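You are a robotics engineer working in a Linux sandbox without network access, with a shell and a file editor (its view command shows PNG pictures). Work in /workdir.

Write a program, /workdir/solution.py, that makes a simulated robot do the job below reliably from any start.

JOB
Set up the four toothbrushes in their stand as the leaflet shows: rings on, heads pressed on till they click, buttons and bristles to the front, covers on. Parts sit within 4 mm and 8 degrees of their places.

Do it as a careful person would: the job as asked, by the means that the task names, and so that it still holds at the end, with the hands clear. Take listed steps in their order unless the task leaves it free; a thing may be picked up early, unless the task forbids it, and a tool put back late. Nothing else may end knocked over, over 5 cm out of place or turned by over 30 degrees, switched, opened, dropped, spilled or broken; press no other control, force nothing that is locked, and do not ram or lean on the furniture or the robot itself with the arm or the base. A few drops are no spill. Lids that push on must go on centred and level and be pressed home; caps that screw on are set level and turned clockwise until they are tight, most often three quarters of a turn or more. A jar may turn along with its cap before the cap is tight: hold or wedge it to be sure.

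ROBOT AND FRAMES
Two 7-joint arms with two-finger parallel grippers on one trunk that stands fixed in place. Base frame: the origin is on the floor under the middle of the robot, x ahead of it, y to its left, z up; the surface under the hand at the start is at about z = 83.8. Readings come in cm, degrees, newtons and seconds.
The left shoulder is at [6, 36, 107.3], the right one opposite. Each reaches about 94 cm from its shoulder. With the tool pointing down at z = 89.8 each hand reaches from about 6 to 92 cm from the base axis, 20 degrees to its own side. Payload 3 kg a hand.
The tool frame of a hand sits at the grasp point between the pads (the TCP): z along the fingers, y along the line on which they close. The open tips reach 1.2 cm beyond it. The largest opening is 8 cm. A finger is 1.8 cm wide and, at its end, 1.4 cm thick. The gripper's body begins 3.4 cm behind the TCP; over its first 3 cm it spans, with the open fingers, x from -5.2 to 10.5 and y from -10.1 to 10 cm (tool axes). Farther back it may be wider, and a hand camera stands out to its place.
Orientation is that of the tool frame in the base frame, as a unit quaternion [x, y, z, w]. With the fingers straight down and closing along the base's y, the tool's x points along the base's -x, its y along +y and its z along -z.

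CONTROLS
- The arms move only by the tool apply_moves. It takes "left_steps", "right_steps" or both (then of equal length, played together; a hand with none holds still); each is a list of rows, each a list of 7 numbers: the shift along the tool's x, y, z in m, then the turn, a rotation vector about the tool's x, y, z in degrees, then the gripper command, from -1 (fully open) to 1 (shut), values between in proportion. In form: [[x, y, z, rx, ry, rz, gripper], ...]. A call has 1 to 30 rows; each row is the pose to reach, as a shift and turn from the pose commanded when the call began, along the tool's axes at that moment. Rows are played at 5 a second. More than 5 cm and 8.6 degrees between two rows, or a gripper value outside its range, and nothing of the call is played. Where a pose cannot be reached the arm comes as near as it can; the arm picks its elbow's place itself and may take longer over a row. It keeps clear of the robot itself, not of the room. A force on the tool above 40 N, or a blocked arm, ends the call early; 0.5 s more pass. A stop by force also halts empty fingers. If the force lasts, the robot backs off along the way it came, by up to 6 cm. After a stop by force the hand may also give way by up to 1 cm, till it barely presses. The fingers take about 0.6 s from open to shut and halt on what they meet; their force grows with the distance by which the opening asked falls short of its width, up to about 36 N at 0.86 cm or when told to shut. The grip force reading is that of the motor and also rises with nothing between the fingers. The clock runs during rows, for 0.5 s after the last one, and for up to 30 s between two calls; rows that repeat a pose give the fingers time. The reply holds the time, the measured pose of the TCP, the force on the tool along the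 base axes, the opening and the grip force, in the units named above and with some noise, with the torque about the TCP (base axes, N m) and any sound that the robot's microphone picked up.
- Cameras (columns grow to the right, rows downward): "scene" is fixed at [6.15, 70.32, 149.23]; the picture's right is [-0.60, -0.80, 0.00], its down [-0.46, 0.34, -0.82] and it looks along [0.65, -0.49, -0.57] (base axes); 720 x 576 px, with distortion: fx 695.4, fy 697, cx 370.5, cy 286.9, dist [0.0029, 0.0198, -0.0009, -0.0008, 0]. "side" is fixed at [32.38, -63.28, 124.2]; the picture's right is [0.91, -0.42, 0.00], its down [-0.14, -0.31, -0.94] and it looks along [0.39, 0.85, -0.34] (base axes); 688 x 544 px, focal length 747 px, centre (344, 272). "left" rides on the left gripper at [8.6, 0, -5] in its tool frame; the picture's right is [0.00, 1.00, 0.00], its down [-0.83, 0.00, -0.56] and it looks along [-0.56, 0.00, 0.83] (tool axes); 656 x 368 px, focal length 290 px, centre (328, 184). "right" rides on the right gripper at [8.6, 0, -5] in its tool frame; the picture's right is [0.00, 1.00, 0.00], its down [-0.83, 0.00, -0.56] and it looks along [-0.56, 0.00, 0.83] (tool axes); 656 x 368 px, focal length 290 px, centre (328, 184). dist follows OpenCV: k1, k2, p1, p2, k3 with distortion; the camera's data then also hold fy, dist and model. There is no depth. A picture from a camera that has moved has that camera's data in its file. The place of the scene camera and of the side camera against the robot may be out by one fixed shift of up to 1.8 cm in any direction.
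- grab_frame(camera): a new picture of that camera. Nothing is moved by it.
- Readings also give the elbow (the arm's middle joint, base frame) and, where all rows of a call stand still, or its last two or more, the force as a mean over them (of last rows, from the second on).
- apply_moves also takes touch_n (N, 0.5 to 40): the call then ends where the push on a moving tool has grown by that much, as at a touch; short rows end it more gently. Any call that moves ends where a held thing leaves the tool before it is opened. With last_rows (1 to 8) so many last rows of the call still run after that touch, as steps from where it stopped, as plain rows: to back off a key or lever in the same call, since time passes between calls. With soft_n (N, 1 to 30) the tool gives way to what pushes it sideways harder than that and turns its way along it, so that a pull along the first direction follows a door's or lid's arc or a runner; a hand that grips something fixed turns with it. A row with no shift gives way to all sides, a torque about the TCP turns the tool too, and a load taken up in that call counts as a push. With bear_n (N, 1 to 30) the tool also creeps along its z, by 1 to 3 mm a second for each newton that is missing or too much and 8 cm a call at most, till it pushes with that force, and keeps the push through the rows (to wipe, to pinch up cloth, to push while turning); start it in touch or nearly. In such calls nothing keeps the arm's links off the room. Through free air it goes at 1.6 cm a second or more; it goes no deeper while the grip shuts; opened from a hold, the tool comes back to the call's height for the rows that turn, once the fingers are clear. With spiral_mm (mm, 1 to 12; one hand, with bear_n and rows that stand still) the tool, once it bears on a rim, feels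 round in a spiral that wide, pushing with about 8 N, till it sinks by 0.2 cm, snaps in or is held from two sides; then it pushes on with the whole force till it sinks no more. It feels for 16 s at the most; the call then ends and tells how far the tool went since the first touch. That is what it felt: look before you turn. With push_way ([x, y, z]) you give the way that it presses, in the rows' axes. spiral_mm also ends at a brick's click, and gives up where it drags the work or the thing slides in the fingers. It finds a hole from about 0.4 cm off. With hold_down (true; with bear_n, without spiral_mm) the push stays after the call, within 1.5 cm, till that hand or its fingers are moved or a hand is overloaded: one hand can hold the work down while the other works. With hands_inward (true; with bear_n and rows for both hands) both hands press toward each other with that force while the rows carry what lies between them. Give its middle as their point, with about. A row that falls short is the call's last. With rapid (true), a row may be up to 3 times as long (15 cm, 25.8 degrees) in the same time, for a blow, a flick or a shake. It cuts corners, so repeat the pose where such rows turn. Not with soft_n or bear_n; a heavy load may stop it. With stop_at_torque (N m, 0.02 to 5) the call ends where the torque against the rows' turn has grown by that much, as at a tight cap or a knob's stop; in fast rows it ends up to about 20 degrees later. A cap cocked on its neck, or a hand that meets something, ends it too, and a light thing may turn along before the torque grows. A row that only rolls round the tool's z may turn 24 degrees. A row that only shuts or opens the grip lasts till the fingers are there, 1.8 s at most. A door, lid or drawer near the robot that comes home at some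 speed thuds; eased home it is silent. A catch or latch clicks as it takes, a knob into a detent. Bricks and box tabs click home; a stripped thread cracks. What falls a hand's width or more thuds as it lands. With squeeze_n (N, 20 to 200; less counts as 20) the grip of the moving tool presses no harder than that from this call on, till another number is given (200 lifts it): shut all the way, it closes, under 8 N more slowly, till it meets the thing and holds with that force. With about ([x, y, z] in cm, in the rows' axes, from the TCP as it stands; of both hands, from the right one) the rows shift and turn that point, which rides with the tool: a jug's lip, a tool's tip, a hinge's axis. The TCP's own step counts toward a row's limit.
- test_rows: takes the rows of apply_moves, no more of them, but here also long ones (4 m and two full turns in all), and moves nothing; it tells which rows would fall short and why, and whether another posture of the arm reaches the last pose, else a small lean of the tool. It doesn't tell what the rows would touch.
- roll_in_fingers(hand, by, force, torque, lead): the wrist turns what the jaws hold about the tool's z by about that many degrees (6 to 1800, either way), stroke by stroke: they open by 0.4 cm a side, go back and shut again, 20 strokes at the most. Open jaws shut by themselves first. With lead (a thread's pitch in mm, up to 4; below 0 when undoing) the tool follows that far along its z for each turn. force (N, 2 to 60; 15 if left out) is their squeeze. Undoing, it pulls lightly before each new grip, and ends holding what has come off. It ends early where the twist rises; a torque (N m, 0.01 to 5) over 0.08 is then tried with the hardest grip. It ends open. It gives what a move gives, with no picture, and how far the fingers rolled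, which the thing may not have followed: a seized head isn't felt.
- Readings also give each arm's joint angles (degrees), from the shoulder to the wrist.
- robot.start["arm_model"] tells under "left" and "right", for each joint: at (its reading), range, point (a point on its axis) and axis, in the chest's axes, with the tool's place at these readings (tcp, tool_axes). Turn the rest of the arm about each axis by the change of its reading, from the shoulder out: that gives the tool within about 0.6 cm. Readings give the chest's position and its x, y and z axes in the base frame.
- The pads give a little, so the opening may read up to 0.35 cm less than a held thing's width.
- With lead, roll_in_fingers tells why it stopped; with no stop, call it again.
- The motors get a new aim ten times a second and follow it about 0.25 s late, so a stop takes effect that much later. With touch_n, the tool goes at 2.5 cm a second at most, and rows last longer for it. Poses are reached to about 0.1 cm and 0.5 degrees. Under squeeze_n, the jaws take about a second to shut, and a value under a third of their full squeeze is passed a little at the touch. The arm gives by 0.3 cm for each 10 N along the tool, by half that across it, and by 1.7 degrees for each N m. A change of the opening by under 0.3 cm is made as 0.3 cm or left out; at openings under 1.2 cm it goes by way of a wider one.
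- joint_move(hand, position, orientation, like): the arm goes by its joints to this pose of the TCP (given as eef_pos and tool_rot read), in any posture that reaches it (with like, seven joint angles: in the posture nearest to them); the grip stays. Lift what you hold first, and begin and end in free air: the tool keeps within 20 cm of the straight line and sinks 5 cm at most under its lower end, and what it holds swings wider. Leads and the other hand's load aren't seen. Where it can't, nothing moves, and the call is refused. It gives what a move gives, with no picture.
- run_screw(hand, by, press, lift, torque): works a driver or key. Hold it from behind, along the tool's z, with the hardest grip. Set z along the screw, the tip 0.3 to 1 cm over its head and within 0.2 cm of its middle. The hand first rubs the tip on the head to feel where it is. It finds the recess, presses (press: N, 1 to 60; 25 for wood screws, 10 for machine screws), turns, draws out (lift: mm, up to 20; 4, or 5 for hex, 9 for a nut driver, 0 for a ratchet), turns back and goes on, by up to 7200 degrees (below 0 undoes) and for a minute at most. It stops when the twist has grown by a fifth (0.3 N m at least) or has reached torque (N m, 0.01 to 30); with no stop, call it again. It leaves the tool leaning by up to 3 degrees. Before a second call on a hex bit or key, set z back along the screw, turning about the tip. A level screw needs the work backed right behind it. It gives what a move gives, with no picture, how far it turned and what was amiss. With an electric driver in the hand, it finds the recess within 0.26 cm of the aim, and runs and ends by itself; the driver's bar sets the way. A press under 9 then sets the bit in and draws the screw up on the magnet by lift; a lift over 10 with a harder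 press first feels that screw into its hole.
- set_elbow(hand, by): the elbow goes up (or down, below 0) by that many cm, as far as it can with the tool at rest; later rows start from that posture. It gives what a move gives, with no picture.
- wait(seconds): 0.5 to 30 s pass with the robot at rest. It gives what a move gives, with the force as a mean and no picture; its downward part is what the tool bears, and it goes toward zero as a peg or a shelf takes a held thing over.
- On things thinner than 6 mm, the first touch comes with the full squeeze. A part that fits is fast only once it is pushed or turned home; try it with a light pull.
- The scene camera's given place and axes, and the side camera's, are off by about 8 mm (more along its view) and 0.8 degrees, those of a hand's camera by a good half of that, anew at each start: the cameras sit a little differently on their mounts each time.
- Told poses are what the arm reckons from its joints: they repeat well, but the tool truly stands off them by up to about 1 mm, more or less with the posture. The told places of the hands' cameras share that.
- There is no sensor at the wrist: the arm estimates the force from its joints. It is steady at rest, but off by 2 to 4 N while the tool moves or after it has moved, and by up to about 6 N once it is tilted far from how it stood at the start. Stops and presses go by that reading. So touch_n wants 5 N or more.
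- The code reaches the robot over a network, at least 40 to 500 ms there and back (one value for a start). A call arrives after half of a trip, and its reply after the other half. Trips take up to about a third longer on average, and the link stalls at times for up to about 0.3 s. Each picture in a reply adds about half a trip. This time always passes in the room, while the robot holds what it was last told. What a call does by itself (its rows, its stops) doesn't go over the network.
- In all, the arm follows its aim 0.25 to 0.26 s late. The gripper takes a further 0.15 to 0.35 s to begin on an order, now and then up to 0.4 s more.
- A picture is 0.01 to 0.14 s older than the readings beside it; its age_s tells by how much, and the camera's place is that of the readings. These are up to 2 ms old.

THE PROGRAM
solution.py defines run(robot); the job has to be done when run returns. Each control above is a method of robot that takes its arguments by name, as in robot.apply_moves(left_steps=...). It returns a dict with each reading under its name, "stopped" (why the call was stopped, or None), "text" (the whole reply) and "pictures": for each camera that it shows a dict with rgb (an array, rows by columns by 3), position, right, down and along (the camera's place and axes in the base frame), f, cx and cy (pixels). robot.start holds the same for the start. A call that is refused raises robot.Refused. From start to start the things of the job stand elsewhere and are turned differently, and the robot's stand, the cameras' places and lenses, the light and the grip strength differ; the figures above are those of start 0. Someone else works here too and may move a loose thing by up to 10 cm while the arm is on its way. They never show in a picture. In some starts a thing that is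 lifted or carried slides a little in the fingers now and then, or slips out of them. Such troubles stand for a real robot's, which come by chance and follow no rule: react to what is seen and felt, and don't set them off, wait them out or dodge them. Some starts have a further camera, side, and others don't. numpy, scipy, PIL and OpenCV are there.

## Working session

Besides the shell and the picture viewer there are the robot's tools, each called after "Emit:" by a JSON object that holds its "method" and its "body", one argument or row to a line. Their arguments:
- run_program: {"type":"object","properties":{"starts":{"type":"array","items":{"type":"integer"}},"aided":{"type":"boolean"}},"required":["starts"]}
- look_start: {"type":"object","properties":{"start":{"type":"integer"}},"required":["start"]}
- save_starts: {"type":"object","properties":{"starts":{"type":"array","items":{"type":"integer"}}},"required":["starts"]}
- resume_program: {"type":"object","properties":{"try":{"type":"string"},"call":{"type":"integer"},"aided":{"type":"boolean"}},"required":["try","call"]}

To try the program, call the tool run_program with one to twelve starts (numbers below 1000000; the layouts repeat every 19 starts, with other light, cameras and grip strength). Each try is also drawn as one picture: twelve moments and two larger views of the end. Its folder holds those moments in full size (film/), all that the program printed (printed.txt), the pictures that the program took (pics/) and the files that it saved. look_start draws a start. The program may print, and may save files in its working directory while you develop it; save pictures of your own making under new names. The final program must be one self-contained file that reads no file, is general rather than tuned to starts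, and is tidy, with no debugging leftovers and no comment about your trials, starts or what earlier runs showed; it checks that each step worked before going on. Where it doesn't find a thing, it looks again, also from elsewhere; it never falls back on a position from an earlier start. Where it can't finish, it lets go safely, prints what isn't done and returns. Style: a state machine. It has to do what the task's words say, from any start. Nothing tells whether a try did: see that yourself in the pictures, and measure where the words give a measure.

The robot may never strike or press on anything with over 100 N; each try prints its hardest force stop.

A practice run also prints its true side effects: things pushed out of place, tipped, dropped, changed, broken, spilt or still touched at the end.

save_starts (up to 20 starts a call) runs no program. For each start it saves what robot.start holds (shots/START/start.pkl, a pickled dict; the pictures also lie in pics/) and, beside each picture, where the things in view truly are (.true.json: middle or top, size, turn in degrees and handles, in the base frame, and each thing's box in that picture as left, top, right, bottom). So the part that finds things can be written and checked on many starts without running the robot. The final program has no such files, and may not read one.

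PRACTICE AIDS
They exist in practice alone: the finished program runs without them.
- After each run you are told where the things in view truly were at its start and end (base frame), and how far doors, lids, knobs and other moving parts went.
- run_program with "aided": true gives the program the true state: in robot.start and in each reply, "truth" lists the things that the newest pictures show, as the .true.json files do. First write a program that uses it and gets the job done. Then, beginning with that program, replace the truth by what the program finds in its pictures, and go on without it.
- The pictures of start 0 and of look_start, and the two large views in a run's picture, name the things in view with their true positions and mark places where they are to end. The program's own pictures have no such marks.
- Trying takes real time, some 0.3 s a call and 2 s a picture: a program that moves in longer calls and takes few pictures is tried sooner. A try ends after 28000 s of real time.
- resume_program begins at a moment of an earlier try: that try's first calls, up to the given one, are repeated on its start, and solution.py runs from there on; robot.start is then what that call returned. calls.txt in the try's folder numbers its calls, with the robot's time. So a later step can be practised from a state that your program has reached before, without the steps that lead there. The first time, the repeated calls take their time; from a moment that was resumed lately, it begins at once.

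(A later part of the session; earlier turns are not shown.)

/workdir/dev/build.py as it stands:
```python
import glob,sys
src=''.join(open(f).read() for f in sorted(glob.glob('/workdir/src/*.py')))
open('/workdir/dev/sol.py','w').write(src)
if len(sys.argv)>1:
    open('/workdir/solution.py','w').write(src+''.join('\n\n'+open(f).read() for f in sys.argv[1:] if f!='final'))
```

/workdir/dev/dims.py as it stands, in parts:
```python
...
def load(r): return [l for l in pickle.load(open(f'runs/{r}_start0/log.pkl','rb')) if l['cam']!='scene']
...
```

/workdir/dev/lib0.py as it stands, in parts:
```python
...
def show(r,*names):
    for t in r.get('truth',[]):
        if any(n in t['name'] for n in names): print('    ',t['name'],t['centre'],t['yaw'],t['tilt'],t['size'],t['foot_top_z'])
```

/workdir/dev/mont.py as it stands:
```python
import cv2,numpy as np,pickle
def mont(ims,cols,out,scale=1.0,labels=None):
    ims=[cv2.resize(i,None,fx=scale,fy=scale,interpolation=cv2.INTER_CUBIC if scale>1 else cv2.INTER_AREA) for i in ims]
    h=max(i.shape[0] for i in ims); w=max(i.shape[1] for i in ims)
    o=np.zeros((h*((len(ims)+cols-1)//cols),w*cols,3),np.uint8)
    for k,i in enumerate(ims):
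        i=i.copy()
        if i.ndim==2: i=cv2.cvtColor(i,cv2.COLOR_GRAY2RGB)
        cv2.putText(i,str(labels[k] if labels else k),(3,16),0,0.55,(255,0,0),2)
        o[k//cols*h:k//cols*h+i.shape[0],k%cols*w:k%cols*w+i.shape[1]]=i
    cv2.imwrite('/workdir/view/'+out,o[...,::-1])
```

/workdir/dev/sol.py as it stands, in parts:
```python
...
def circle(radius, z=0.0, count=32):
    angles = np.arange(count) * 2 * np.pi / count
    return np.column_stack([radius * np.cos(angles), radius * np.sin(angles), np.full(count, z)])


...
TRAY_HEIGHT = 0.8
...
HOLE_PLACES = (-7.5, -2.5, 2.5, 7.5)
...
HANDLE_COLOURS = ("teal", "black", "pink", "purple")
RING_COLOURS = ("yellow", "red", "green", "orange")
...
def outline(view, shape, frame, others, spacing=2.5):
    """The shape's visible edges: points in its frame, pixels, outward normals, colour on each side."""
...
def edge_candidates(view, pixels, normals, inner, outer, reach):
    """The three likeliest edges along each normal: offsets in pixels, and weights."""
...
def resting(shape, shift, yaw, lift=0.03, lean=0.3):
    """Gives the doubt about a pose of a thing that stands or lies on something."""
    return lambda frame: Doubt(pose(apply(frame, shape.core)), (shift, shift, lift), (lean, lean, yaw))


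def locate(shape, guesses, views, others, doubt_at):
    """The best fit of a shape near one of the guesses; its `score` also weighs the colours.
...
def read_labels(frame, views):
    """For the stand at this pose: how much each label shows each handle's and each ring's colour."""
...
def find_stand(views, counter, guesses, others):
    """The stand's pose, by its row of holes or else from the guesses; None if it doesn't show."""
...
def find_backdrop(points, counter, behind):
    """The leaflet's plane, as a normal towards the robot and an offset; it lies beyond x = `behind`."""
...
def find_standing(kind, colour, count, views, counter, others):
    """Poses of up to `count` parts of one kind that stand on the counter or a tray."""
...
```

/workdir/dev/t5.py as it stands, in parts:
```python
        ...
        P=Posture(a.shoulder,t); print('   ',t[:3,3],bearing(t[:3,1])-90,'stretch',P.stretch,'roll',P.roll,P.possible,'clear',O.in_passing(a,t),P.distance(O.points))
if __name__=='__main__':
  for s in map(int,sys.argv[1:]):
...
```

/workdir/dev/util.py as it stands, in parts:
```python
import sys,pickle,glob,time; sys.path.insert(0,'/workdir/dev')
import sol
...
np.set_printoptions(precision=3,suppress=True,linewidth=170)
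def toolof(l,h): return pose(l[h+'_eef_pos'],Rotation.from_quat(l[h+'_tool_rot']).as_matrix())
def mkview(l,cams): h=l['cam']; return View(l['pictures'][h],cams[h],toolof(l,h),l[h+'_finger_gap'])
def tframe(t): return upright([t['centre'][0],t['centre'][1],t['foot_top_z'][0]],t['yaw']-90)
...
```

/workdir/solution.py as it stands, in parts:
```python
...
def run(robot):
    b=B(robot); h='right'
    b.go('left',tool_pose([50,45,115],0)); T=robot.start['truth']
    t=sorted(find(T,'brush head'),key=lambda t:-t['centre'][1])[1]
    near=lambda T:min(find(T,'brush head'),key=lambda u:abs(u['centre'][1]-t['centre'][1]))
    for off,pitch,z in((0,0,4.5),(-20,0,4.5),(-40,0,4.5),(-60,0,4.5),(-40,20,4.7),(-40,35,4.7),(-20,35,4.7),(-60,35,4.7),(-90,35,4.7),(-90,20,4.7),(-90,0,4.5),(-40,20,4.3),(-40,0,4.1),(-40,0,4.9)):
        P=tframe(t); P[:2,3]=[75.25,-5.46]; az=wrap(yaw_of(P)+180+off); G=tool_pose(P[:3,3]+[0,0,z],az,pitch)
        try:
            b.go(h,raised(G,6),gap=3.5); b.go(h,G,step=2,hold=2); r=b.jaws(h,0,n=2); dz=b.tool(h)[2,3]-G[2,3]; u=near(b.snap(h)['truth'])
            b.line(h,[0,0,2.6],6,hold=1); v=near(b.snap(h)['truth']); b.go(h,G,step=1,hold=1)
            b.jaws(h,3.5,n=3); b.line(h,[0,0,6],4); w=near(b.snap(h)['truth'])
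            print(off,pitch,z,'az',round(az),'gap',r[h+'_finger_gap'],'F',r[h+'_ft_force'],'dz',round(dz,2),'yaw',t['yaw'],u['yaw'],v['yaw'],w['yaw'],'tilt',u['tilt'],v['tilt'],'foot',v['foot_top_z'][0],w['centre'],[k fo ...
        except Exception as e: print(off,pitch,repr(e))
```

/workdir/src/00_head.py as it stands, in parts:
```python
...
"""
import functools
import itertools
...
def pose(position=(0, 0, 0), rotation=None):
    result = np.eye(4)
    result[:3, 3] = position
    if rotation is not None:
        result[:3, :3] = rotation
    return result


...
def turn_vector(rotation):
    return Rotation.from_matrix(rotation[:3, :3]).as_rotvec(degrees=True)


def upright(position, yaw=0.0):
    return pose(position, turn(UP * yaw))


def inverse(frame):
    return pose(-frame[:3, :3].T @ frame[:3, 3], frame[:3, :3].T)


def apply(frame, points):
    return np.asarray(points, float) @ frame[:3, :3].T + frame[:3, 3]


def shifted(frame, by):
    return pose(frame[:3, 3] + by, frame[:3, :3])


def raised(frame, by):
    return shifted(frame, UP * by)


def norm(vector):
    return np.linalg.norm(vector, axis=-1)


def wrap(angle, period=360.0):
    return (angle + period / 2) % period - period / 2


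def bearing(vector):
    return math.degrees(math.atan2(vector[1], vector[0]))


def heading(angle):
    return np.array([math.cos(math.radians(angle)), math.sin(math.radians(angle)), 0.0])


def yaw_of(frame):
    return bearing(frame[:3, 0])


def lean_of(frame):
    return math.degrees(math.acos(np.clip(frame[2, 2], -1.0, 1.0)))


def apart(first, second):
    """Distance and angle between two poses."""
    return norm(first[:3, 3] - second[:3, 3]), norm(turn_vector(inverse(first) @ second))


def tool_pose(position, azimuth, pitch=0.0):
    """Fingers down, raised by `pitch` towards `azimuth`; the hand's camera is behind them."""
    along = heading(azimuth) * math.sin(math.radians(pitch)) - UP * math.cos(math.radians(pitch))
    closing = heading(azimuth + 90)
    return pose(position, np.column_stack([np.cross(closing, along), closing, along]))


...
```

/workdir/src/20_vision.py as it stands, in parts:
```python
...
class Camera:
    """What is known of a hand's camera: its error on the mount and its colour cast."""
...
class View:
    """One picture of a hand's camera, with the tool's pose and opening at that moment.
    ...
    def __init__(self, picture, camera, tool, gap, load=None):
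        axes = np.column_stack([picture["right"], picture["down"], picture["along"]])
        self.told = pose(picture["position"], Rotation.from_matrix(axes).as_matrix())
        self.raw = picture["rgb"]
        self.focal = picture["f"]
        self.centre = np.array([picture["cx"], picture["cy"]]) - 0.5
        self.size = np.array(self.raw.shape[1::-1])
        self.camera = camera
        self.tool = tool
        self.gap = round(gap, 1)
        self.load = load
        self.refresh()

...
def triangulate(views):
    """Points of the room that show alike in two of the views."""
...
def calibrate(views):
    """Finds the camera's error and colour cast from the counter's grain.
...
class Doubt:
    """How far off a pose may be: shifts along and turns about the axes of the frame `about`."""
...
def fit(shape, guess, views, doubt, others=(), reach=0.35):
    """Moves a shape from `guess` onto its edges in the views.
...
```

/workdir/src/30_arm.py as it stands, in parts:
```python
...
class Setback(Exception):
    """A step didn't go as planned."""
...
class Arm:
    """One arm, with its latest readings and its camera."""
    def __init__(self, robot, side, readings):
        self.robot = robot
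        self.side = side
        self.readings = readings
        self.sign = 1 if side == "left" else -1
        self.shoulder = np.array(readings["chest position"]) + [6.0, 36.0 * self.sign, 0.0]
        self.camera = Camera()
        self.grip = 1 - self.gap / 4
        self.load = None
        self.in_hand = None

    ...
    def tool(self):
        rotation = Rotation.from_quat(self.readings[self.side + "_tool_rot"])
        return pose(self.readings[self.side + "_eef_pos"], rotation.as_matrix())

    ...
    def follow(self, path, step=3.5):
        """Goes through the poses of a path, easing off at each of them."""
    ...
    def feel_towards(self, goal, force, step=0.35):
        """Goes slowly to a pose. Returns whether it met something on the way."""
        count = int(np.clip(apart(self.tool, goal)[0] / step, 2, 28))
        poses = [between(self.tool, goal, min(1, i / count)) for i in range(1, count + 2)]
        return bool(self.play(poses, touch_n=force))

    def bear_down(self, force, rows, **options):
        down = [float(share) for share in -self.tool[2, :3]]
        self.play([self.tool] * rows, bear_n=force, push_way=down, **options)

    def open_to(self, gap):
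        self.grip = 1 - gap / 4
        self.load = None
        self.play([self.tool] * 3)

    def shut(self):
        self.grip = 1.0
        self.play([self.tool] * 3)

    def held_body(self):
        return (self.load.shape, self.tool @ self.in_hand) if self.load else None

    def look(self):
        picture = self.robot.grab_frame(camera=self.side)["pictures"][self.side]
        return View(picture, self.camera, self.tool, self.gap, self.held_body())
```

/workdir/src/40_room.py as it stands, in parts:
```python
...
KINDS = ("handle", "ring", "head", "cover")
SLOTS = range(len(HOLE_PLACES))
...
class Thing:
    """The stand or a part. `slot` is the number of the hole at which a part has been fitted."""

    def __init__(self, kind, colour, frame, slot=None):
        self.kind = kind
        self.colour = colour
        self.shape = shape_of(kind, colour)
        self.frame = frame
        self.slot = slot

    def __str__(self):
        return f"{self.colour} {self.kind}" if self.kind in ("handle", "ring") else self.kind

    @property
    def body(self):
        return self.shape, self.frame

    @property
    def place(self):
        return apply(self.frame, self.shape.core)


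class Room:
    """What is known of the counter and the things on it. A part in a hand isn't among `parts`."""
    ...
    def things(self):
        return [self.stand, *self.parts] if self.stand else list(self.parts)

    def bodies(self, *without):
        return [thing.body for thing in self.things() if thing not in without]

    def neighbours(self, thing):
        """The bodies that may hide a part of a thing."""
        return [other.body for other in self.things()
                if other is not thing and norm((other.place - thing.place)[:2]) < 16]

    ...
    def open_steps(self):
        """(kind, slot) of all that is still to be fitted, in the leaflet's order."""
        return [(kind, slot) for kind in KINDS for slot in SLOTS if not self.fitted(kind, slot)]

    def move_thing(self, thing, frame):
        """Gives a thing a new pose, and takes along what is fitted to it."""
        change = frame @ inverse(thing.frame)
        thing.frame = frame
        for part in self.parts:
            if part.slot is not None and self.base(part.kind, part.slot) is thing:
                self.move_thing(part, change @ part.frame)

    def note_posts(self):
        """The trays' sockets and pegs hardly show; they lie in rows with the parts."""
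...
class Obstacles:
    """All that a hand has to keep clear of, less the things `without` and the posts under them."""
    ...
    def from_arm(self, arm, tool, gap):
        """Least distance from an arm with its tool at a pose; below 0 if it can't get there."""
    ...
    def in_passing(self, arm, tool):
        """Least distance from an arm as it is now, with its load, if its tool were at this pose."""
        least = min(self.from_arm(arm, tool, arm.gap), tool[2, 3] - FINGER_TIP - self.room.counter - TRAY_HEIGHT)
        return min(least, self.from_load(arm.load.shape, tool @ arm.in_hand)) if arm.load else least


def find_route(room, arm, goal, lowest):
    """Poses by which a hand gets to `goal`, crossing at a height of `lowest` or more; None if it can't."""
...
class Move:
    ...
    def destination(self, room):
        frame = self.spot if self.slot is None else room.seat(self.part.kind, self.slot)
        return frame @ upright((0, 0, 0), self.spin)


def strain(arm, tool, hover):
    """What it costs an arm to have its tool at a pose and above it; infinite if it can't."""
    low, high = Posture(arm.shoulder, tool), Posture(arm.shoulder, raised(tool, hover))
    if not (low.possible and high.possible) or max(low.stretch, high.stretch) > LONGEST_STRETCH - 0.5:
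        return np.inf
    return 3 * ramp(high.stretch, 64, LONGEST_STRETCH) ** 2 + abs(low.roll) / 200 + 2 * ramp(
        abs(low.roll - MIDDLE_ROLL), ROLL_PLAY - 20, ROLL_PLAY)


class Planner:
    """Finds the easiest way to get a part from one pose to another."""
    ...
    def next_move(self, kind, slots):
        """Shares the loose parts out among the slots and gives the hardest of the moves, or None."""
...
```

```bash
cd /workdir && cat > src/45_stock.py <<'E'


# --------------------------------------------------------------------------- keeping track

def find_stand_again(room, views):
    """Looks for the stand, which may have been moved with what is in it. Returns whether it shows."""
    guesses, riders = [], []
    if room.stand:
        guesses.append(room.stand.frame)
        riders = [(part.shape, inverse(room.stand.frame) @ part.frame) for part in room.parts if part.slot is not None]
    feet = [(HOLE_PLACES[part.slot], frame) for part in room.parts if part.kind == "handle" and part.slot is not None
            for frame in find_standing("handle", part.colour, 1, views, room.counter, [])]
    for (y, frame), (other_y, other) in itertools.combinations_with_replacement(feet, 2):
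        yaw = yaw_of(frame) if y == other_y else bearing((other - frame)[:3, 3] / (other_y - y)) - 90
        guesses.append(upright([*frame[:2, 3], room.counter], yaw) @ pose((0, -y, 0)))
    frame = find_stand(views, room.counter, guesses, lambda guess: [(shape, guess @ on) for shape, on in riders])
    if frame is None:
        return False
    if room.stand:
        room.move_thing(room.stand, frame)
    else:
        room.stand = Thing("stand", "white", frame)
        for kind, names, table in zip(KINDS, (HANDLE_COLOURS, RING_COLOURS), read_labels(frame, views)):
            order = linear_sum_assignment(-table - 0.3 * np.eye(len(SLOTS)))[1]
            room.colours[kind] = tuple(names[index] for index in order)
    return True


def take_stock(room, views, held):
    """Finds the stand and the loose parts afresh. Returns the names of what doesn't show."""
    room.parts = [part for part in room.parts if part.slot is not None]
    missing = [] if find_stand_again(room, views) else ["stand"]
    for kind in KINDS:
        wanted = collections.Counter(room.colours[kind])
        wanted.subtract(part.colour for part in room.parts + held if part.kind == kind)
        for colour, count in (+wanted).items():
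            frames = find_standing(kind, colour, count, views, room.counter, room.bodies())
            room.parts += [Thing(kind, colour, frame) for frame in frames]
            missing += [str(Thing(kind, colour, None))] * (count - len(frames))
    room.note_posts()
    return missing


def sight_loose(room, part, view):
    """The pose of a loose part from close by, on a tray or on the counter; None if it isn't there."""
    fits, sight = [], part.place - view.eye
    for level in (room.counter, room.counter + TRAY_HEIGHT):
        guess = shifted(part.frame, sight * (level - part.frame[2, 3]) / sight[2])
        fits.append(locate(part.shape, [guess], [view], room.neighbours(part), resting(part.shape, 0.5, 8, lift=0.08)))
    best = max(fits, key=lambda found: found.score)
    return best.frame if best.score > LEAST_SCORE else None


def sight_fitted(room, thing, views, loose=1.0):
    """The fit of the stand or of a part in it, which is within about `loose` times the usual doubt."""
    if thing.kind == "stand":
        doubt = resting(thing.shape, 0.3 * loose, 2 * loose, lift=0.08, lean=0.2)
    else:
        doubt = resting(thing.shape, 0.25 * loose, 5 * loose, lift=0.08 * loose, lean=0.8 * loose)
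    return fit(thing.shape, thing.frame, views, doubt(thing.frame), room.neighbours(thing), reach=0.45 * loose)


def sight_held(room, arm, view, loose=1.0):
    """The fit of the part in a hand, which may have slid or swung between the pads."""
    view = View(view.picture, view.camera, view.tool, view.gap)
    shape, frame = arm.held_body()
    about = view.tool[:3, 3], np.column_stack([np.cross(view.tool[:3, 1], frame[:3, 2]), view.tool[:3, 1], frame[:3, 2]])
    doubt = Doubt(pose(*about), (0.12 * loose, 0.06, 0.1 * loose), (0.4, 1.0 * loose, 3.0))
    return fit(shape, frame, [view], doubt, room.bodies(), reach=0.3 * loose)
E
cat > src/50_job.py <<'E'


# --------------------------------------------------------------------------- the job

SAFE_HEIGHT = 25.0
PARKING = (48.0, 48.0, 28.0)
# For each round of looking and each hand: x, y, azimuth and pitch of its viewpoints.
VIEWPOINTS = (
    {"left": ((63, 62, -20, 0), (64, 52, 10, 0), (66, 42, -45, 0), (67, 30, 0, -25), (66, 18, 45, 0), (66, 8, 0, 15)),
     "right": ((63, -40, 20, 0), (64, -30, -10, 0), (66, -20, 45, 0), (66, -14, 0, -22), (66, -4, -45, 0),
               (66, 2, 0, 15))},
    {"left": ((68, 66, 0, 12), (70, 52, 30, 5), (60, 40, 0, -15), (72, 32, -30, 8), (72, 20, 25, 8), (62, 10, -20, -10)),
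     "right": ((68, -44, 0, 12), (70, -32, -30, 5), (60, -22, 0, -15), (72, -14, 30, 8), (68, -2, -25, 10),
               (60, 2, 20, -10))},
)
MOST_SETBACKS = 14


class Job:
    """The state machine. Each state is a method that returns the next state, or None at the end."""

    def __init__(self, robot):
        readings = dict(robot.start)
        self.robot = robot
        self.arms = [Arm(robot, side, readings) for side in ("left", "right")]
        self.room = Room()
        self.move = None
        self.setbacks = 0

    def run(self):
        state = self.survey
        while state:
            try:
                state = state()
            except (Setback, self.robot.Refused) as setback:
                print(f"Setback: {setback}.")
                self.setbacks += 1
                state = self.recover if self.setbacks <= MOST_SETBACKS else None
        self.finish()

    # ---- getting about

    def travel(self, arm, goal, lowest=None):
        """Brings a hand to a pose. Unless told otherwise, it crosses over the top of everything."""
        if lowest is None:
            lowest = Obstacles(self.room).top + 3.5
        path = find_route(self.room, arm, goal, lowest)
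        if path is None:
            raise Setback(f"there is no clear way for the {arm.side} hand")
        arm.follow(path)

    def park(self, arm):
        goal = tool_pose([PARKING[0], PARKING[1] * arm.sign, self.room.counter + PARKING[2]], 0)
        if apart(arm.tool, goal)[0] > 2:
            self.travel(arm, goal)

    def make_way_for(self, arm):
        for other in self.arms:
            if other is not arm:
                self.park(other)

    def look_round(self, arm, viewpoints):
        """Views from those of the viewpoints that the hand can get to."""
        self.make_way_for(arm)
        views, height = [], self.room.counter + SAFE_HEIGHT
        for x, y, azimuth, pitch in viewpoints:
            path = find_route(self.room, arm, tool_pose((x, y, height), azimuth, pitch), height)
            if path:
                arm.follow(path)
                views.append(arm.look())
        return views

    # ---- states

    def survey(self):
        room, views, missing = self.room, [], []
        for viewpoints in VIEWPOINTS:
            for arm in self.arms:
                views += self.look_round(arm, viewpoints[arm.side])
                if not arm.calibrated:
                    points = calibrate([view for view in views if view.camera is arm.camera])
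                    if points is not None:
                        arm.calibrated = True
                        room.bare_counter = np.vstack([room.bare_counter, points])
                        room.counter = float(np.median(room.bare_counter[:, 2]))
            missing = take_stock(room, views, [arm.load for arm in self.arms if arm.load])
            if not missing and all(arm.calibrated for arm in self.arms):
                break
        if "stand" in missing:
            raise Setback("the stand doesn't show")
        if missing:
            print("Not found so far:", ", ".join(missing))
        if room.backdrop is None:
            farthest = max(thing.place[0] for thing in room.things())
            room.backdrop = find_backdrop(triangulate(views), room.counter, farthest)
        return self.choose

    def choose(self):
        steps = self.room.open_steps()
        if not steps:
            return self.check
        kind = steps[0][0]
        self.move = Planner(self.room, self.arms).next_move(kind, [slot for each, slot in steps if each == kind])
        if self.move is None:
            raise Setback(f"no {kind} that is still needed was found within reach")
        return self.approach

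    def approach(self):
        """Brings the hand over the part and looks at it from close by."""
        move, arm, part = self.move, self.move.arm, self.move.part
        self.make_way_for(arm)
        arm.aim_opening(move.grip.opening)
        for _ in range(3):
            self.travel(arm, move.over_part())
            frame = sight_loose(self.room, part, arm.look())
            if frame is None:
                raise Setback(f"the {part} is no longer where it was")
            part.frame = frame
            if np.all(np.less(apart(arm.tool, move.over_part()), (0.8, 10))):
                return self.grasp
        raise Setback(f"the {part} doesn't show clearly")

    def grasp(self):
        move, arm, part = self.move, self.move.arm, self.move.part
        goal = part.frame @ move.grasp
        arm.follow([move.over_part()])
        if arm.feel_towards(goal, 6) and arm.tool[2, 3] > goal[2, 3] + 0.3:
            raise Setback(f"the fingers met something on their way down to the {part}")
        in_hand = inverse(raised(goal, arm.tool[2, 3] - goal[2, 3])) @ part.frame
        arm.shut()
        if abs(arm.gap - move.grip.width) > 0.25:
            raise Setback(f"the fingers didn't close on the {part} as they should")
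        self.room.parts.remove(part)
        arm.load, arm.in_hand = part, in_hand
        arm.follow([raised(arm.tool, 3.2)])
        return self.carry

    def carry(self):
        self.travel(self.move.arm, self.move.at_destination(self.room, self.move.clear_height()), lowest=0)
        return self.align

    def align(self):
        """Looks at the held part and its seat together, till the one is over the other."""
        move, arm, room = self.move, self.move.arm, self.room
        for _ in range(4):
            view = arm.look()
            held = sight_held(room, arm, view)
            if held.support < LEAST_SUPPORT:
                raise Setback(f"the {move.part} doesn't show in the fingers")
            arm.in_hand = inverse(view.tool) @ held.frame
            if move.slot is not None:
                view.load = arm.held_body()
                base = room.base(move.part.kind, move.slot)
                found = sight_fitted(room, base, [view])
                if found.support < LEAST_SUPPORT:
                    raise Setback(f"the {base} is no longer where it was")
                room.move_thing(base, found.frame)
            goal = move.at_destination(room, move.clear_height())
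            shift, angle = apart(arm.tool @ arm.in_hand, goal @ arm.in_hand)
            arm.follow([goal])
            if shift < 0.25 and angle < 4:
                return self.put_down if move.slot is None else getattr(self, "fit_" + move.part.kind)
        raise Setback(f"the {move.part} can't be brought over its place")

    def height_left(self):
        """How far the held part still is above its destination."""
        return self.move.arm.tool[2, 3] - self.move.at_destination(self.room, 0)[2, 3]

    def lower(self, force, beyond):
        """Lowers the held part till it meets something. Returns how far it then is above its destination."""
        self.move.arm.feel_towards(self.move.at_destination(self.room, -beyond), force)
        return self.height_left()

    def put_down(self):
        if self.lower(5, 0.5) > 0.5:
            raise Setback(f"the {self.move.part} met something above the counter")
        return self.let_go

    def fit_handle(self):
        if self.lower(6, 0.4) > 1.5:
            self.move.arm.bear_down(10, 3, spiral_mm=5)
        if self.height_left() > 0.4:
            raise Setback(f"the {self.move.part} didn't go into its hole")
        return self.let_go

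    def fit_ring(self):
        if self.lower(6, 0.05) > 0.45:
            raise Setback(f"the {self.move.part} didn't go over the collar")
        return self.let_go

    def fit_head(self):
        arm = self.move.arm
        if self.lower(7, 0.0) > 1.7:
            raise Setback("the head didn't go onto its shaft")
        for force in (30, 38):
            arm.feel_towards(self.move.at_destination(self.room, -1.5), force, step=0.15)
            if "snap" in arm.readings["heard"]:
                return self.let_go
        raise Setback("the head didn't click")

    def fit_cover(self):
        if self.lower(6, 0.05) > 0.6:
            raise Setback("the cover didn't go over the bristles")
        return self.let_go

    def let_go(self):
        move, arm, part = self.move, self.move.arm, self.move.part
        part.frame, part.slot = move.destination(self.room), move.slot
        arm.open_to(move.grip.release)
        self.room.parts.append(part)
        arm.follow([raised(part.frame @ inverse(arm.in_hand), move.grip.hover)])
        return self.choose if move.slot is None else self.verify

    def verify(self):
        part = self.move.part
        found = sight_fitted(self.room, part, [self.move.arm.look()])
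        if found.support > LEAST_SUPPORT:
            part.frame = found.frame
        return self.choose

    def check(self):
        return None

    def recover(self):
        return None

    def finish(self):
        for arm in self.arms:
            self.park(arm)
        for kind, slot in self.room.open_steps():
            print(f"Not done: the {kind} of brush {slot + 1} from the left.")


def run(robot):
    Job(robot).run()
E
python3 - <<'E'
p='/workdir/src/00_head.py'; s=open(p).read()
s=s.replace("import functools","import collections\nimport functools"); open(p,'w').write(s)
p='/workdir/src/20_vision.py'; s=open(p).read()
s=s.replace('''        self.raw = picture["rgb"]''','''        self.picture = picture
        self.raw = picture["rgb"]''')
open(p,'w').write(s)
p='/workdir/src/45_stock.py'; s=open(p).read()
s=s.replace('''keeping track

''','''keeping track

LEAST_SCORE = 0.22
LEAST_SUPPORT = 0.3


''',1); open(p,'w').write(s)
p='/workdir/src/30_arm.py'; s=open(p).read()
s=s.replace('''        self.camera = Camera()
''','''        self.camera = Camera()
        self.calibrated = False
''').replace('''    def open_to(self, gap):
        self.grip = 1 - gap / 4
        self.load = None
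''','''    def aim_opening(self, gap):
        """Sets the opening that the fingers take during the next move."""
        self.grip = 1 - gap / 4

    def open_to(self, gap):
        self.aim_opening(gap)
        self.load = None
''').replace('''    @property
    def force(self):''','''    @property
    def span(self):
        """The opening that the fingers have or are about to take."""
        return self.gap if self.load else 4 * (1 - self.grip)

    @property
    def force(self):''')
open(p,'w').write(s)
p='/workdir/src/40_room.py'; s=open(p).read()
s=s.replace("self.from_arm(arm, tool, arm.gap)","self.from_arm(arm, tool, arm.span)")
s=s.replace('''        return frame @ upright((0, 0, 0), self.spin)
''','''        return frame @ upright((0, 0, 0), self.spin)

    def over_part(self):
        return raised(self.part.frame @ self.grasp, self.grip.hover)

    def clear_height(self):
        """How far above its destination the part is brought before it is lowered."""
        return 0.7 + (TRAY_HEIGHT + 0.7 if self.slot is None else self.grip.entry)

    def at_destination(self, room, above):
        """The tool's pose with the held part this far up the axis of its destination."""
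        return self.destination(room) @ pose((0, 0, above)) @ inverse(self.arm.in_hand)
''')
open(p,'w').write(s)
E
cat > dev/hook.py <<'E'
# ---- dev hook
import pickle as _pk, time as _time, copy as _copy
np.set_printoptions(precision=2, suppress=True, linewidth=200)
_LOG = []; _T = {"truth": [], "job": None, "state": ""}; _F = open("dev.txt", "w")
def _say(*a):
    print(*a, file=_F, flush=True)
def _tframe(t): return upright([t['centre'][0], t['centre'][1], t['foot_top_z'][0]], t['yaw'] - 90)
def _true(kind, frame, colour=None):
    c = [t for t in _T["truth"] if kind in t['name'] and (kind not in ("handle", "ring") or colour in t['name'])]
    c = [t for t in c if norm(_tframe(t)[:3, 3] - frame[:3, 3]) < 4 or kind in ("handle", "ring", "stand")]
    return min(c, key=lambda t: norm(_tframe(t)[:3, 3] - frame[:3, 3])) if c else None
def _err(thing, frame, shape=None):
    t = _true(thing.kind, frame, thing.colour)
    if not t: return ""
    mid = apply(frame, [0, 0, thing.shape.middle[2]])
    return f"err {mid - t['centre']} {wrap(yaw_of(frame) - t['yaw'] + 90, {'cover': 90, 'ring': 1e-3}.get(thing.kind, 360)):.0f} lean {lean_of(frame):.1f}/{t['tilt']}"
def _snapshot(job):
    r = job.room
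    return dict(things=[(t.kind, t.colour, None if t.frame is None else t.frame.copy(), t.slot) for t in r.things()], counter=r.counter,
                loads={a.side: (a.load.kind, a.load.colour, a.in_hand.copy()) for a in job.arms if a.load})
def _look(self):
    reply = self.robot.grab_frame(camera=self.side); _T["truth"] = reply.get("truth", [])
    pic = reply["pictures"][self.side]
    _LOG.append(dict(picture=pic, side=self.side, tool=self.tool, gap=self.gap, state=_T["state"], truth=_T["truth"], time=self.readings["time"], **_snapshot(_T["job"])))
    return View(pic, self.camera, self.tool, self.gap, self.held_body())
Arm.look = _look
_play = Arm.play
def _play2(self, poses, **o):
    try:
        return _play(self, poses, **o)
    finally:
        r = self.readings; e = apart(self.tool, poses[-1])
        if o or r["stopped"] or r["heard"] or e[0] > 0.5 and len(poses) != 29:
            _say(f"      play t={r['time']} {o} n={len(poses)} at {self.tool[:3,3]} left {self.tool[:3,3]-poses[-1][:3,3]} F {self.force} gap {self.gap} heard '{r['heard']}' {(r['stopped'] or '')[:110]}")
Arm.play = _play2
def _wrap(name, show):
    f = globals()[name]
    def g(*a, **k):
        r = f(*a, **k); _say(f"    {name} #{len(_LOG)-1}", show(r, *a)); return r
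    globals()[name] = g
_wrap("sight_loose", lambda r, room, part, view: f"{part} " + ("None" if r is None else f"d {r[:3,3]-part.frame[:3,3]} {wrap(yaw_of(r)-yaw_of(part.frame)):.0f} {_err(part, r)}"))
_wrap("sight_fitted", lambda r, room, th, *a: f"{th} s {r.support:.2f}/{r.count} d {r.frame[:3,3]-th.frame[:3,3]} {wrap(yaw_of(r.frame)-yaw_of(th.frame)):.0f} {_err(th, r.frame)}")
_wrap("sight_held", lambda r, room, arm, *a: f"{arm.load} s {r.support:.2f}/{r.count} d {r.frame[:3,3]-arm.held_body()[1][:3,3]} {turn_vector(r.frame@inverse(arm.held_body()[1]))} {_err(arm.load, r.frame)}")
_wrap("take_stock", lambda r, room, *a: f"missing {r} " + " ".join(f"{t.kind[:2]}{t.frame[:3,3].round(1)}{yaw_of(t.frame)%360:.0f}" for t in room.things() if t.slot is None))
def _state(name):
    f = getattr(Job, name)
    def g(self):
        _T["job"] = self; _T["state"] = name; m = self.move
        if name == "approach":
            side = bearing(m.grasp[:3, 1]) - 90
            _say(f"== t={m.arm.readings['time']:.0f} cpu={_time.process_time():.0f} {m.part} at {m.part.frame[:3,3]} -> {m.slot if m.slot is not None else m.spot[:3,3]} {m.arm.side} side {wrap(side-180):.0f} pitch {math.degrees(math.asin(m.grasp[:3,2]@heading(side))):.0f} cost {m.cost:.1f}")
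        elif name not in ("choose", "grasp", "carry", "align", "let_go", "verify"): _say("  " + name)
        try:
            return f(self)
        except Exception as e:
            _say("  !!", name, repr(e)); raise
    setattr(Job, name, g)
for _n in [n for n in vars(Job) if n in ("survey", "choose", "approach", "grasp", "carry", "align", "put_down", "let_go", "verify", "check", "recover", "withdraw", "regain") or n.startswith("fit_")]: _state(_n)
_run = run
def run(robot):
    try:
        _run(robot)
    finally:
        j = _T["job"]
        _pk.dump(dict(log=_LOG, cams={a.side: (a.camera.error, a.camera.gain) for a in j.arms}, bare=j.room.bare_counter, backdrop=j.room.backdrop), open("log.pkl", "wb"))
        _say(f"end t={j.arms[0].readings['time']:.0f} cpu={_time.process_time():.0f} pics={len(_LOG)} setbacks={j.setbacks}")
E
python3 dev/build.py dev/hook.py && python3 -c "import ast;ast.parse(open('solution.py').read())"
```

```text
(no output)
```

Emit:
{"method": "run_program", "body": {
  "starts": [0],
  "aided": true
}}

```text
start 0: the program ran to its end; ended at 150 s after 60 calls; force stops 0; side effects: tb black is still touched; picture: runs/012_start0/film.png
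truly, at the start (base frame, cm): toothbrush stand middle [68.2, 21.4, 85.6], turned -124.0 degrees; teal toothbrush handle middle [74.4, 46.4, 92.0], turned -89.0 degrees; yellow marker ring middle [65.3, 52.8, 85.0], turned -89.0 degrees; blue brush cover middle [66.3, 1.3, 85.8], turned -91.0 degrees; black toothbrush handle middle [74.1, 59.6, 92.0], turned -89.0 degrees; red marker ring middle [65.5, 39.6, 85.0], turned -89.0 degrees; blue brush cover middle [66.2, -5.3, 85.8], turned -91.0 degrees; pink toothbrush handle middle [74.5, 39.8, 92.0], turned -89.0 degrees; green marker ring middle [65.1, 59.4, 85.0], turned -89.0 degrees; blue brush cover middle [65.0, -13.8, 85.8], turned 74.0 degrees; purple toothbrush handle middle [74.2, 53.0, 92.0], turned -89.0 degrees; orange marker ring middle [65.4, 46.2, 85.0], turned -89.0 degrees; blue brush cover middle [66.1, -18.5, 85.8], turned -91.0 degrees; white brush head middle [75.2, 1.2, 88.2], turned -91.0 degrees; white brush head middle [75.2, -5.5, 88.2], turned -51.0 degrees; white brush head middle [75.1, -12.0, 88.2], turned -121.0 degrees
truly, at the end (base frame, cm): toothbrush stand middle [68.2, 21.4, 85.6], turned -124.0 degrees; teal toothbrush handle middle [74.4, 46.4, 92.0], turned -89.0 degrees; yellow marker ring middle [65.3, 52.8, 85.0], turned -89.0 degrees; blue brush cover middle [66.3, 1.3, 85.8], turned -91.0 degrees; black toothbrush handle middle [48.0, 48.1, 107.4], turned -133.0 degrees; red marker ring middle [65.5, 39.6, 85.0], turned -89.0 degrees; blue brush cover middle [66.2, -5.3, 85.8], turned -91.0 degrees; pink toothbrush handle middle [66.8, 19.4, 92.1], turned -124.0 degrees; green marker ring middle [65.1, 59.4, 85.0], turned -89.0 degrees; blue brush cover middle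 [65.0, -13.8, 85.8], turned 74.0 degrees; purple toothbrush handle middle [74.2, 53.0, 92.0], turned -89.0 degrees; orange marker ring middle [65.4, 46.2, 85.0], turned -89.0 degrees; blue brush cover middle [66.1, -18.5, 85.8], turned -91.0 degrees; white brush head middle [75.2, 1.2, 88.2], turned -91.0 degrees; white brush head middle [75.2, -5.5, 88.2], turned -51.0 degrees; white brush head middle [75.1, -12.0, 88.2], turned -121.0 degrees
Setback: the black handle doesn't show in the fingers.
Not done: the handle of brush 1 from the left.
Not done: the handle of brush 2 from the left.
Not done: the handle of brush 4 from the left.
Not done: the ring of brush 1 from the left.
Not done: the ring of brush 2 from the left.
Not done: the ring of brush 3 from the left.
Not done: the ring of brush 4 from the left.
Not done: the head of brush 1 from the left.
Not done: the head of brush 2 from the left.
Not done: the head of brush 3 from the left.
Not done: the head of brush 4 from the left.
Not done: the cover of brush 1 from the left.
Not done: the cover of brush 2 from the left.
Not done: the cover of brush 3 from the left.
Not done: the cover of brush 4 from the left.
```

```bash
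cd /workdir && cat runs/012_start0/dev.txt; cat > dev/rv.py <<'E'
import sys; sys.path.insert(0,'/workdir/dev')
from util import *
class FA: pass
def load(run):
    D=pickle.load(open(glob.glob(f'/workdir/runs/{run}*/log.pkl')[0],'rb')); cams={}
    for s,(e,g) in D['cams'].items(): cams[s]=Camera(); cams[s].error=e; cams[s].gain=g
    D['cam']=cams; return D
def state(D,i):
    l=D['log'][i]; R=Room(); R.counter=l['counter']; R.backdrop=D['backdrop']; R.bare_counter=D['bare']
    for k,c,f,s in l['things']:
        t=Thing(k,c,f,s)
        if k=='stand': R.stand=t
        else: R.parts.append(t)
    a=Arm.__new__(Arm); a.side=l['side']; a.sign=1 if a.side=='left' else -1; a.shoulder=np.array([6,36*a.sign,107.3]); a.camera=D['cam'][a.side]
    a.readings={a.side+'_eef_pos':l['tool'][:3,3],a.side+'_tool_rot':Rotation.from_matrix(l['tool'][:3,:3]).as_quat(),a.side+'_finger_gap':l['gap']}; a.load=None; a.grip=1-l['gap']/4
    if a.side in l['loads']:
        k,c,ih=l['loads'][a.side]; a.load=Thing(k,c,None); a.in_hand=ih
    v=View(l['picture'],a.camera,l['tool'],l['gap'],a.held_body())
    return R,a,v
def full(v,items,others=(),scale=2):
    im=cv2.resize(v.raw,None,fx=scale,fy=scale,interpolation=cv2.INTER_CUBIC)
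    for shape,frame in items:
        pts,px,nr,inner,outer=outline(v,shape,frame,[o for o in others if o[1] is not frame])
        if len(px):
            o,w=edge_candidates(v,px,nr,inner,outer,2); ok=((np.abs(o)<1)&(w>.15)).any(1)
            for p,k in zip((px+.5)*scale-.5,ok): cv2.circle(im,tuple(np.round(p).astype(int)),1,(0,255,0) if k else (255,0,0),-1)
    return im
def save(im,name='/tmp/v.png'): cv2.imwrite(name,im[:,:,::-1])
if __name__=='__main__':
    D=load(sys.argv[1]); ims=[]
    for i in map(int,sys.argv[2:]):
        R,a,v=state(D,i); B=R.bodies()+([a.held_body()] if a.load else []); v.load=None
        ims.append(full(v,B,B,2 if len(sys.argv)==3 else 1))
    while len(ims)>1 and len(ims)%2: ims.append(ims[0]*0)
    save(ims[0] if len(ims)==1 else np.vstack([np.hstack(ims[i:i+2]) for i in range(0,len(ims),2)]))
E
```

```text
  survey
    take_stock #11 missing [] st[68.3 21.4 83.8]146 ha[74.4 46.3 84.6]181 ha[74.2 59.6 84.6]181 ha[74.5 39.7 84.6]182 ha[74.3 52.9 84.6]180 ri[65.3 52.8 84.6]21 ri[65.5 39.5 84.6]1 ri[65.2 59.4 84.6]347 ri[65.4 46.2 84.6]349 he[ 75.2 -12.   84.6]150 he[75.4  1.1 84.6]181 he[ 75.2 -18.6  84.6]179 he[75.3 -5.4 84.6]222 co[ 65.1 -13.8  84.6]344 co[ 66.1 -18.5  84.6]359 co[66.3  1.2 84.6]89 co[66.2 -5.4 84.6]89
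== t=58 cpu=42 pink handle at [74.54 39.73 84.63] -> 2 left side 30 pitch 0 cost 0.5
    sight_loose #12 pink handle d [ 0.04 -0.01 -0.04] -4 err [ 0.07 -0.07  0.04] -3 lean 0.1/0
      play t=106.1 {'touch_n': 6} n=18 at [74.51 39.74 96.36] left [-0.05 -0.    0.02] F [-0.2 -0.4  0.3] gap 4.39 heard '' 
    sight_held #13 pink handle s 0.74/229 d [-0.   -0.02 -0.06] [0.47 0.78 2.59] err [ 0.14 -0.07 -0.1 ] -1 lean 0.6/0
    sight_fitted #13 stand s 0.87/362 d [-0.   -0.01 -0.04] -0 err [ 0.07 -0.05 -0.02] 0 lean 0.2/0
  fit_handle
      play t=116.5 {'touch_n': 6} n=12 at [66.73 19.43 96.45] left [0.03 0.02 0.34] F [-0.4 -0.2  0. ] gap 2.45 heard '' stopped in row 12 (left hand): the force on the tool changed by as much as was asked; the commanded pose now l
    sight_fitted #14 pink handle s 0.79/174 d [0.04 0.01 0.  ] -1 err [ 0.13 -0.1   0.03] -1 lean 0.1/0
== t=120 cpu=43 black handle at [74.16 59.56 84.59] -> 1 left side 45 pitch 0 cost 0.8
    sight_loose #15 black handle d [ 0.05 -0.   -0.  ] -2 err [ 0.08 -0.06  0.04] -2 lean 0.2/0
      play t=131.9 {'touch_n': 6} n=18 at [74.19 59.53 96.4 ] left [0.02 0.   0.06] F [ 0.2 -0.4  0.1] gap 4.43 heard '' 
    sight_held #16 black handle s 0.46/213 d [-0.43 -0.11  0.06] [-0.2   2.23 -3.2 ] err [-0.1  -0.08 -0.01] -5 lean 2.1/1
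    sight_fitted #16 stand s 0.86/239 d [ 0.05 -0.03  0.  ] 0 err [ 0.12 -0.07 -0.02] 0 lean 0.4/0
    sight_held #17 black handle s 0.44/105 d [ 0.38  0.15 -0.  ] [ 0.38 -1.63 -2.7 ] err [ 0.11 -0.06 -0.02] -8 lean 2.2/3
    sight_fitted #17 stand s 0.84/241 d [0.02 0.02 0.01] -0 err [ 0.14 -0.06 -0.01] 0 lean 0.5/0
    sight_held #18 black handle s 0.54/59 d [-0.26 -0.15  0.01] [-0.81  1.    0.2 ] err [-0.04 -0.16 -0.02] -7 lean 0.7/1
    sight_fitted #18 stand s 0.87/215 d [-0.03 -0.01 -0.02] -0 err [ 0.11 -0.07 -0.04] 0 lean 0.6/0
    sight_held #19 black handle s 0.28/47 d [ 0.25  0.14 -0.02] [ 0.2  -1.06 -0.2 ] err [ 0.03 -0.16 -0.07] -8 lean 0.7/2
  !! align Setback("the black handle doesn't show in the fingers")
  recover
end t=150 cpu=44 pics=20 setbacks=1
```

```bash
cd /workdir && python3 dev/rv.py 012 13 16 17 19
```

```text
(no output)
```

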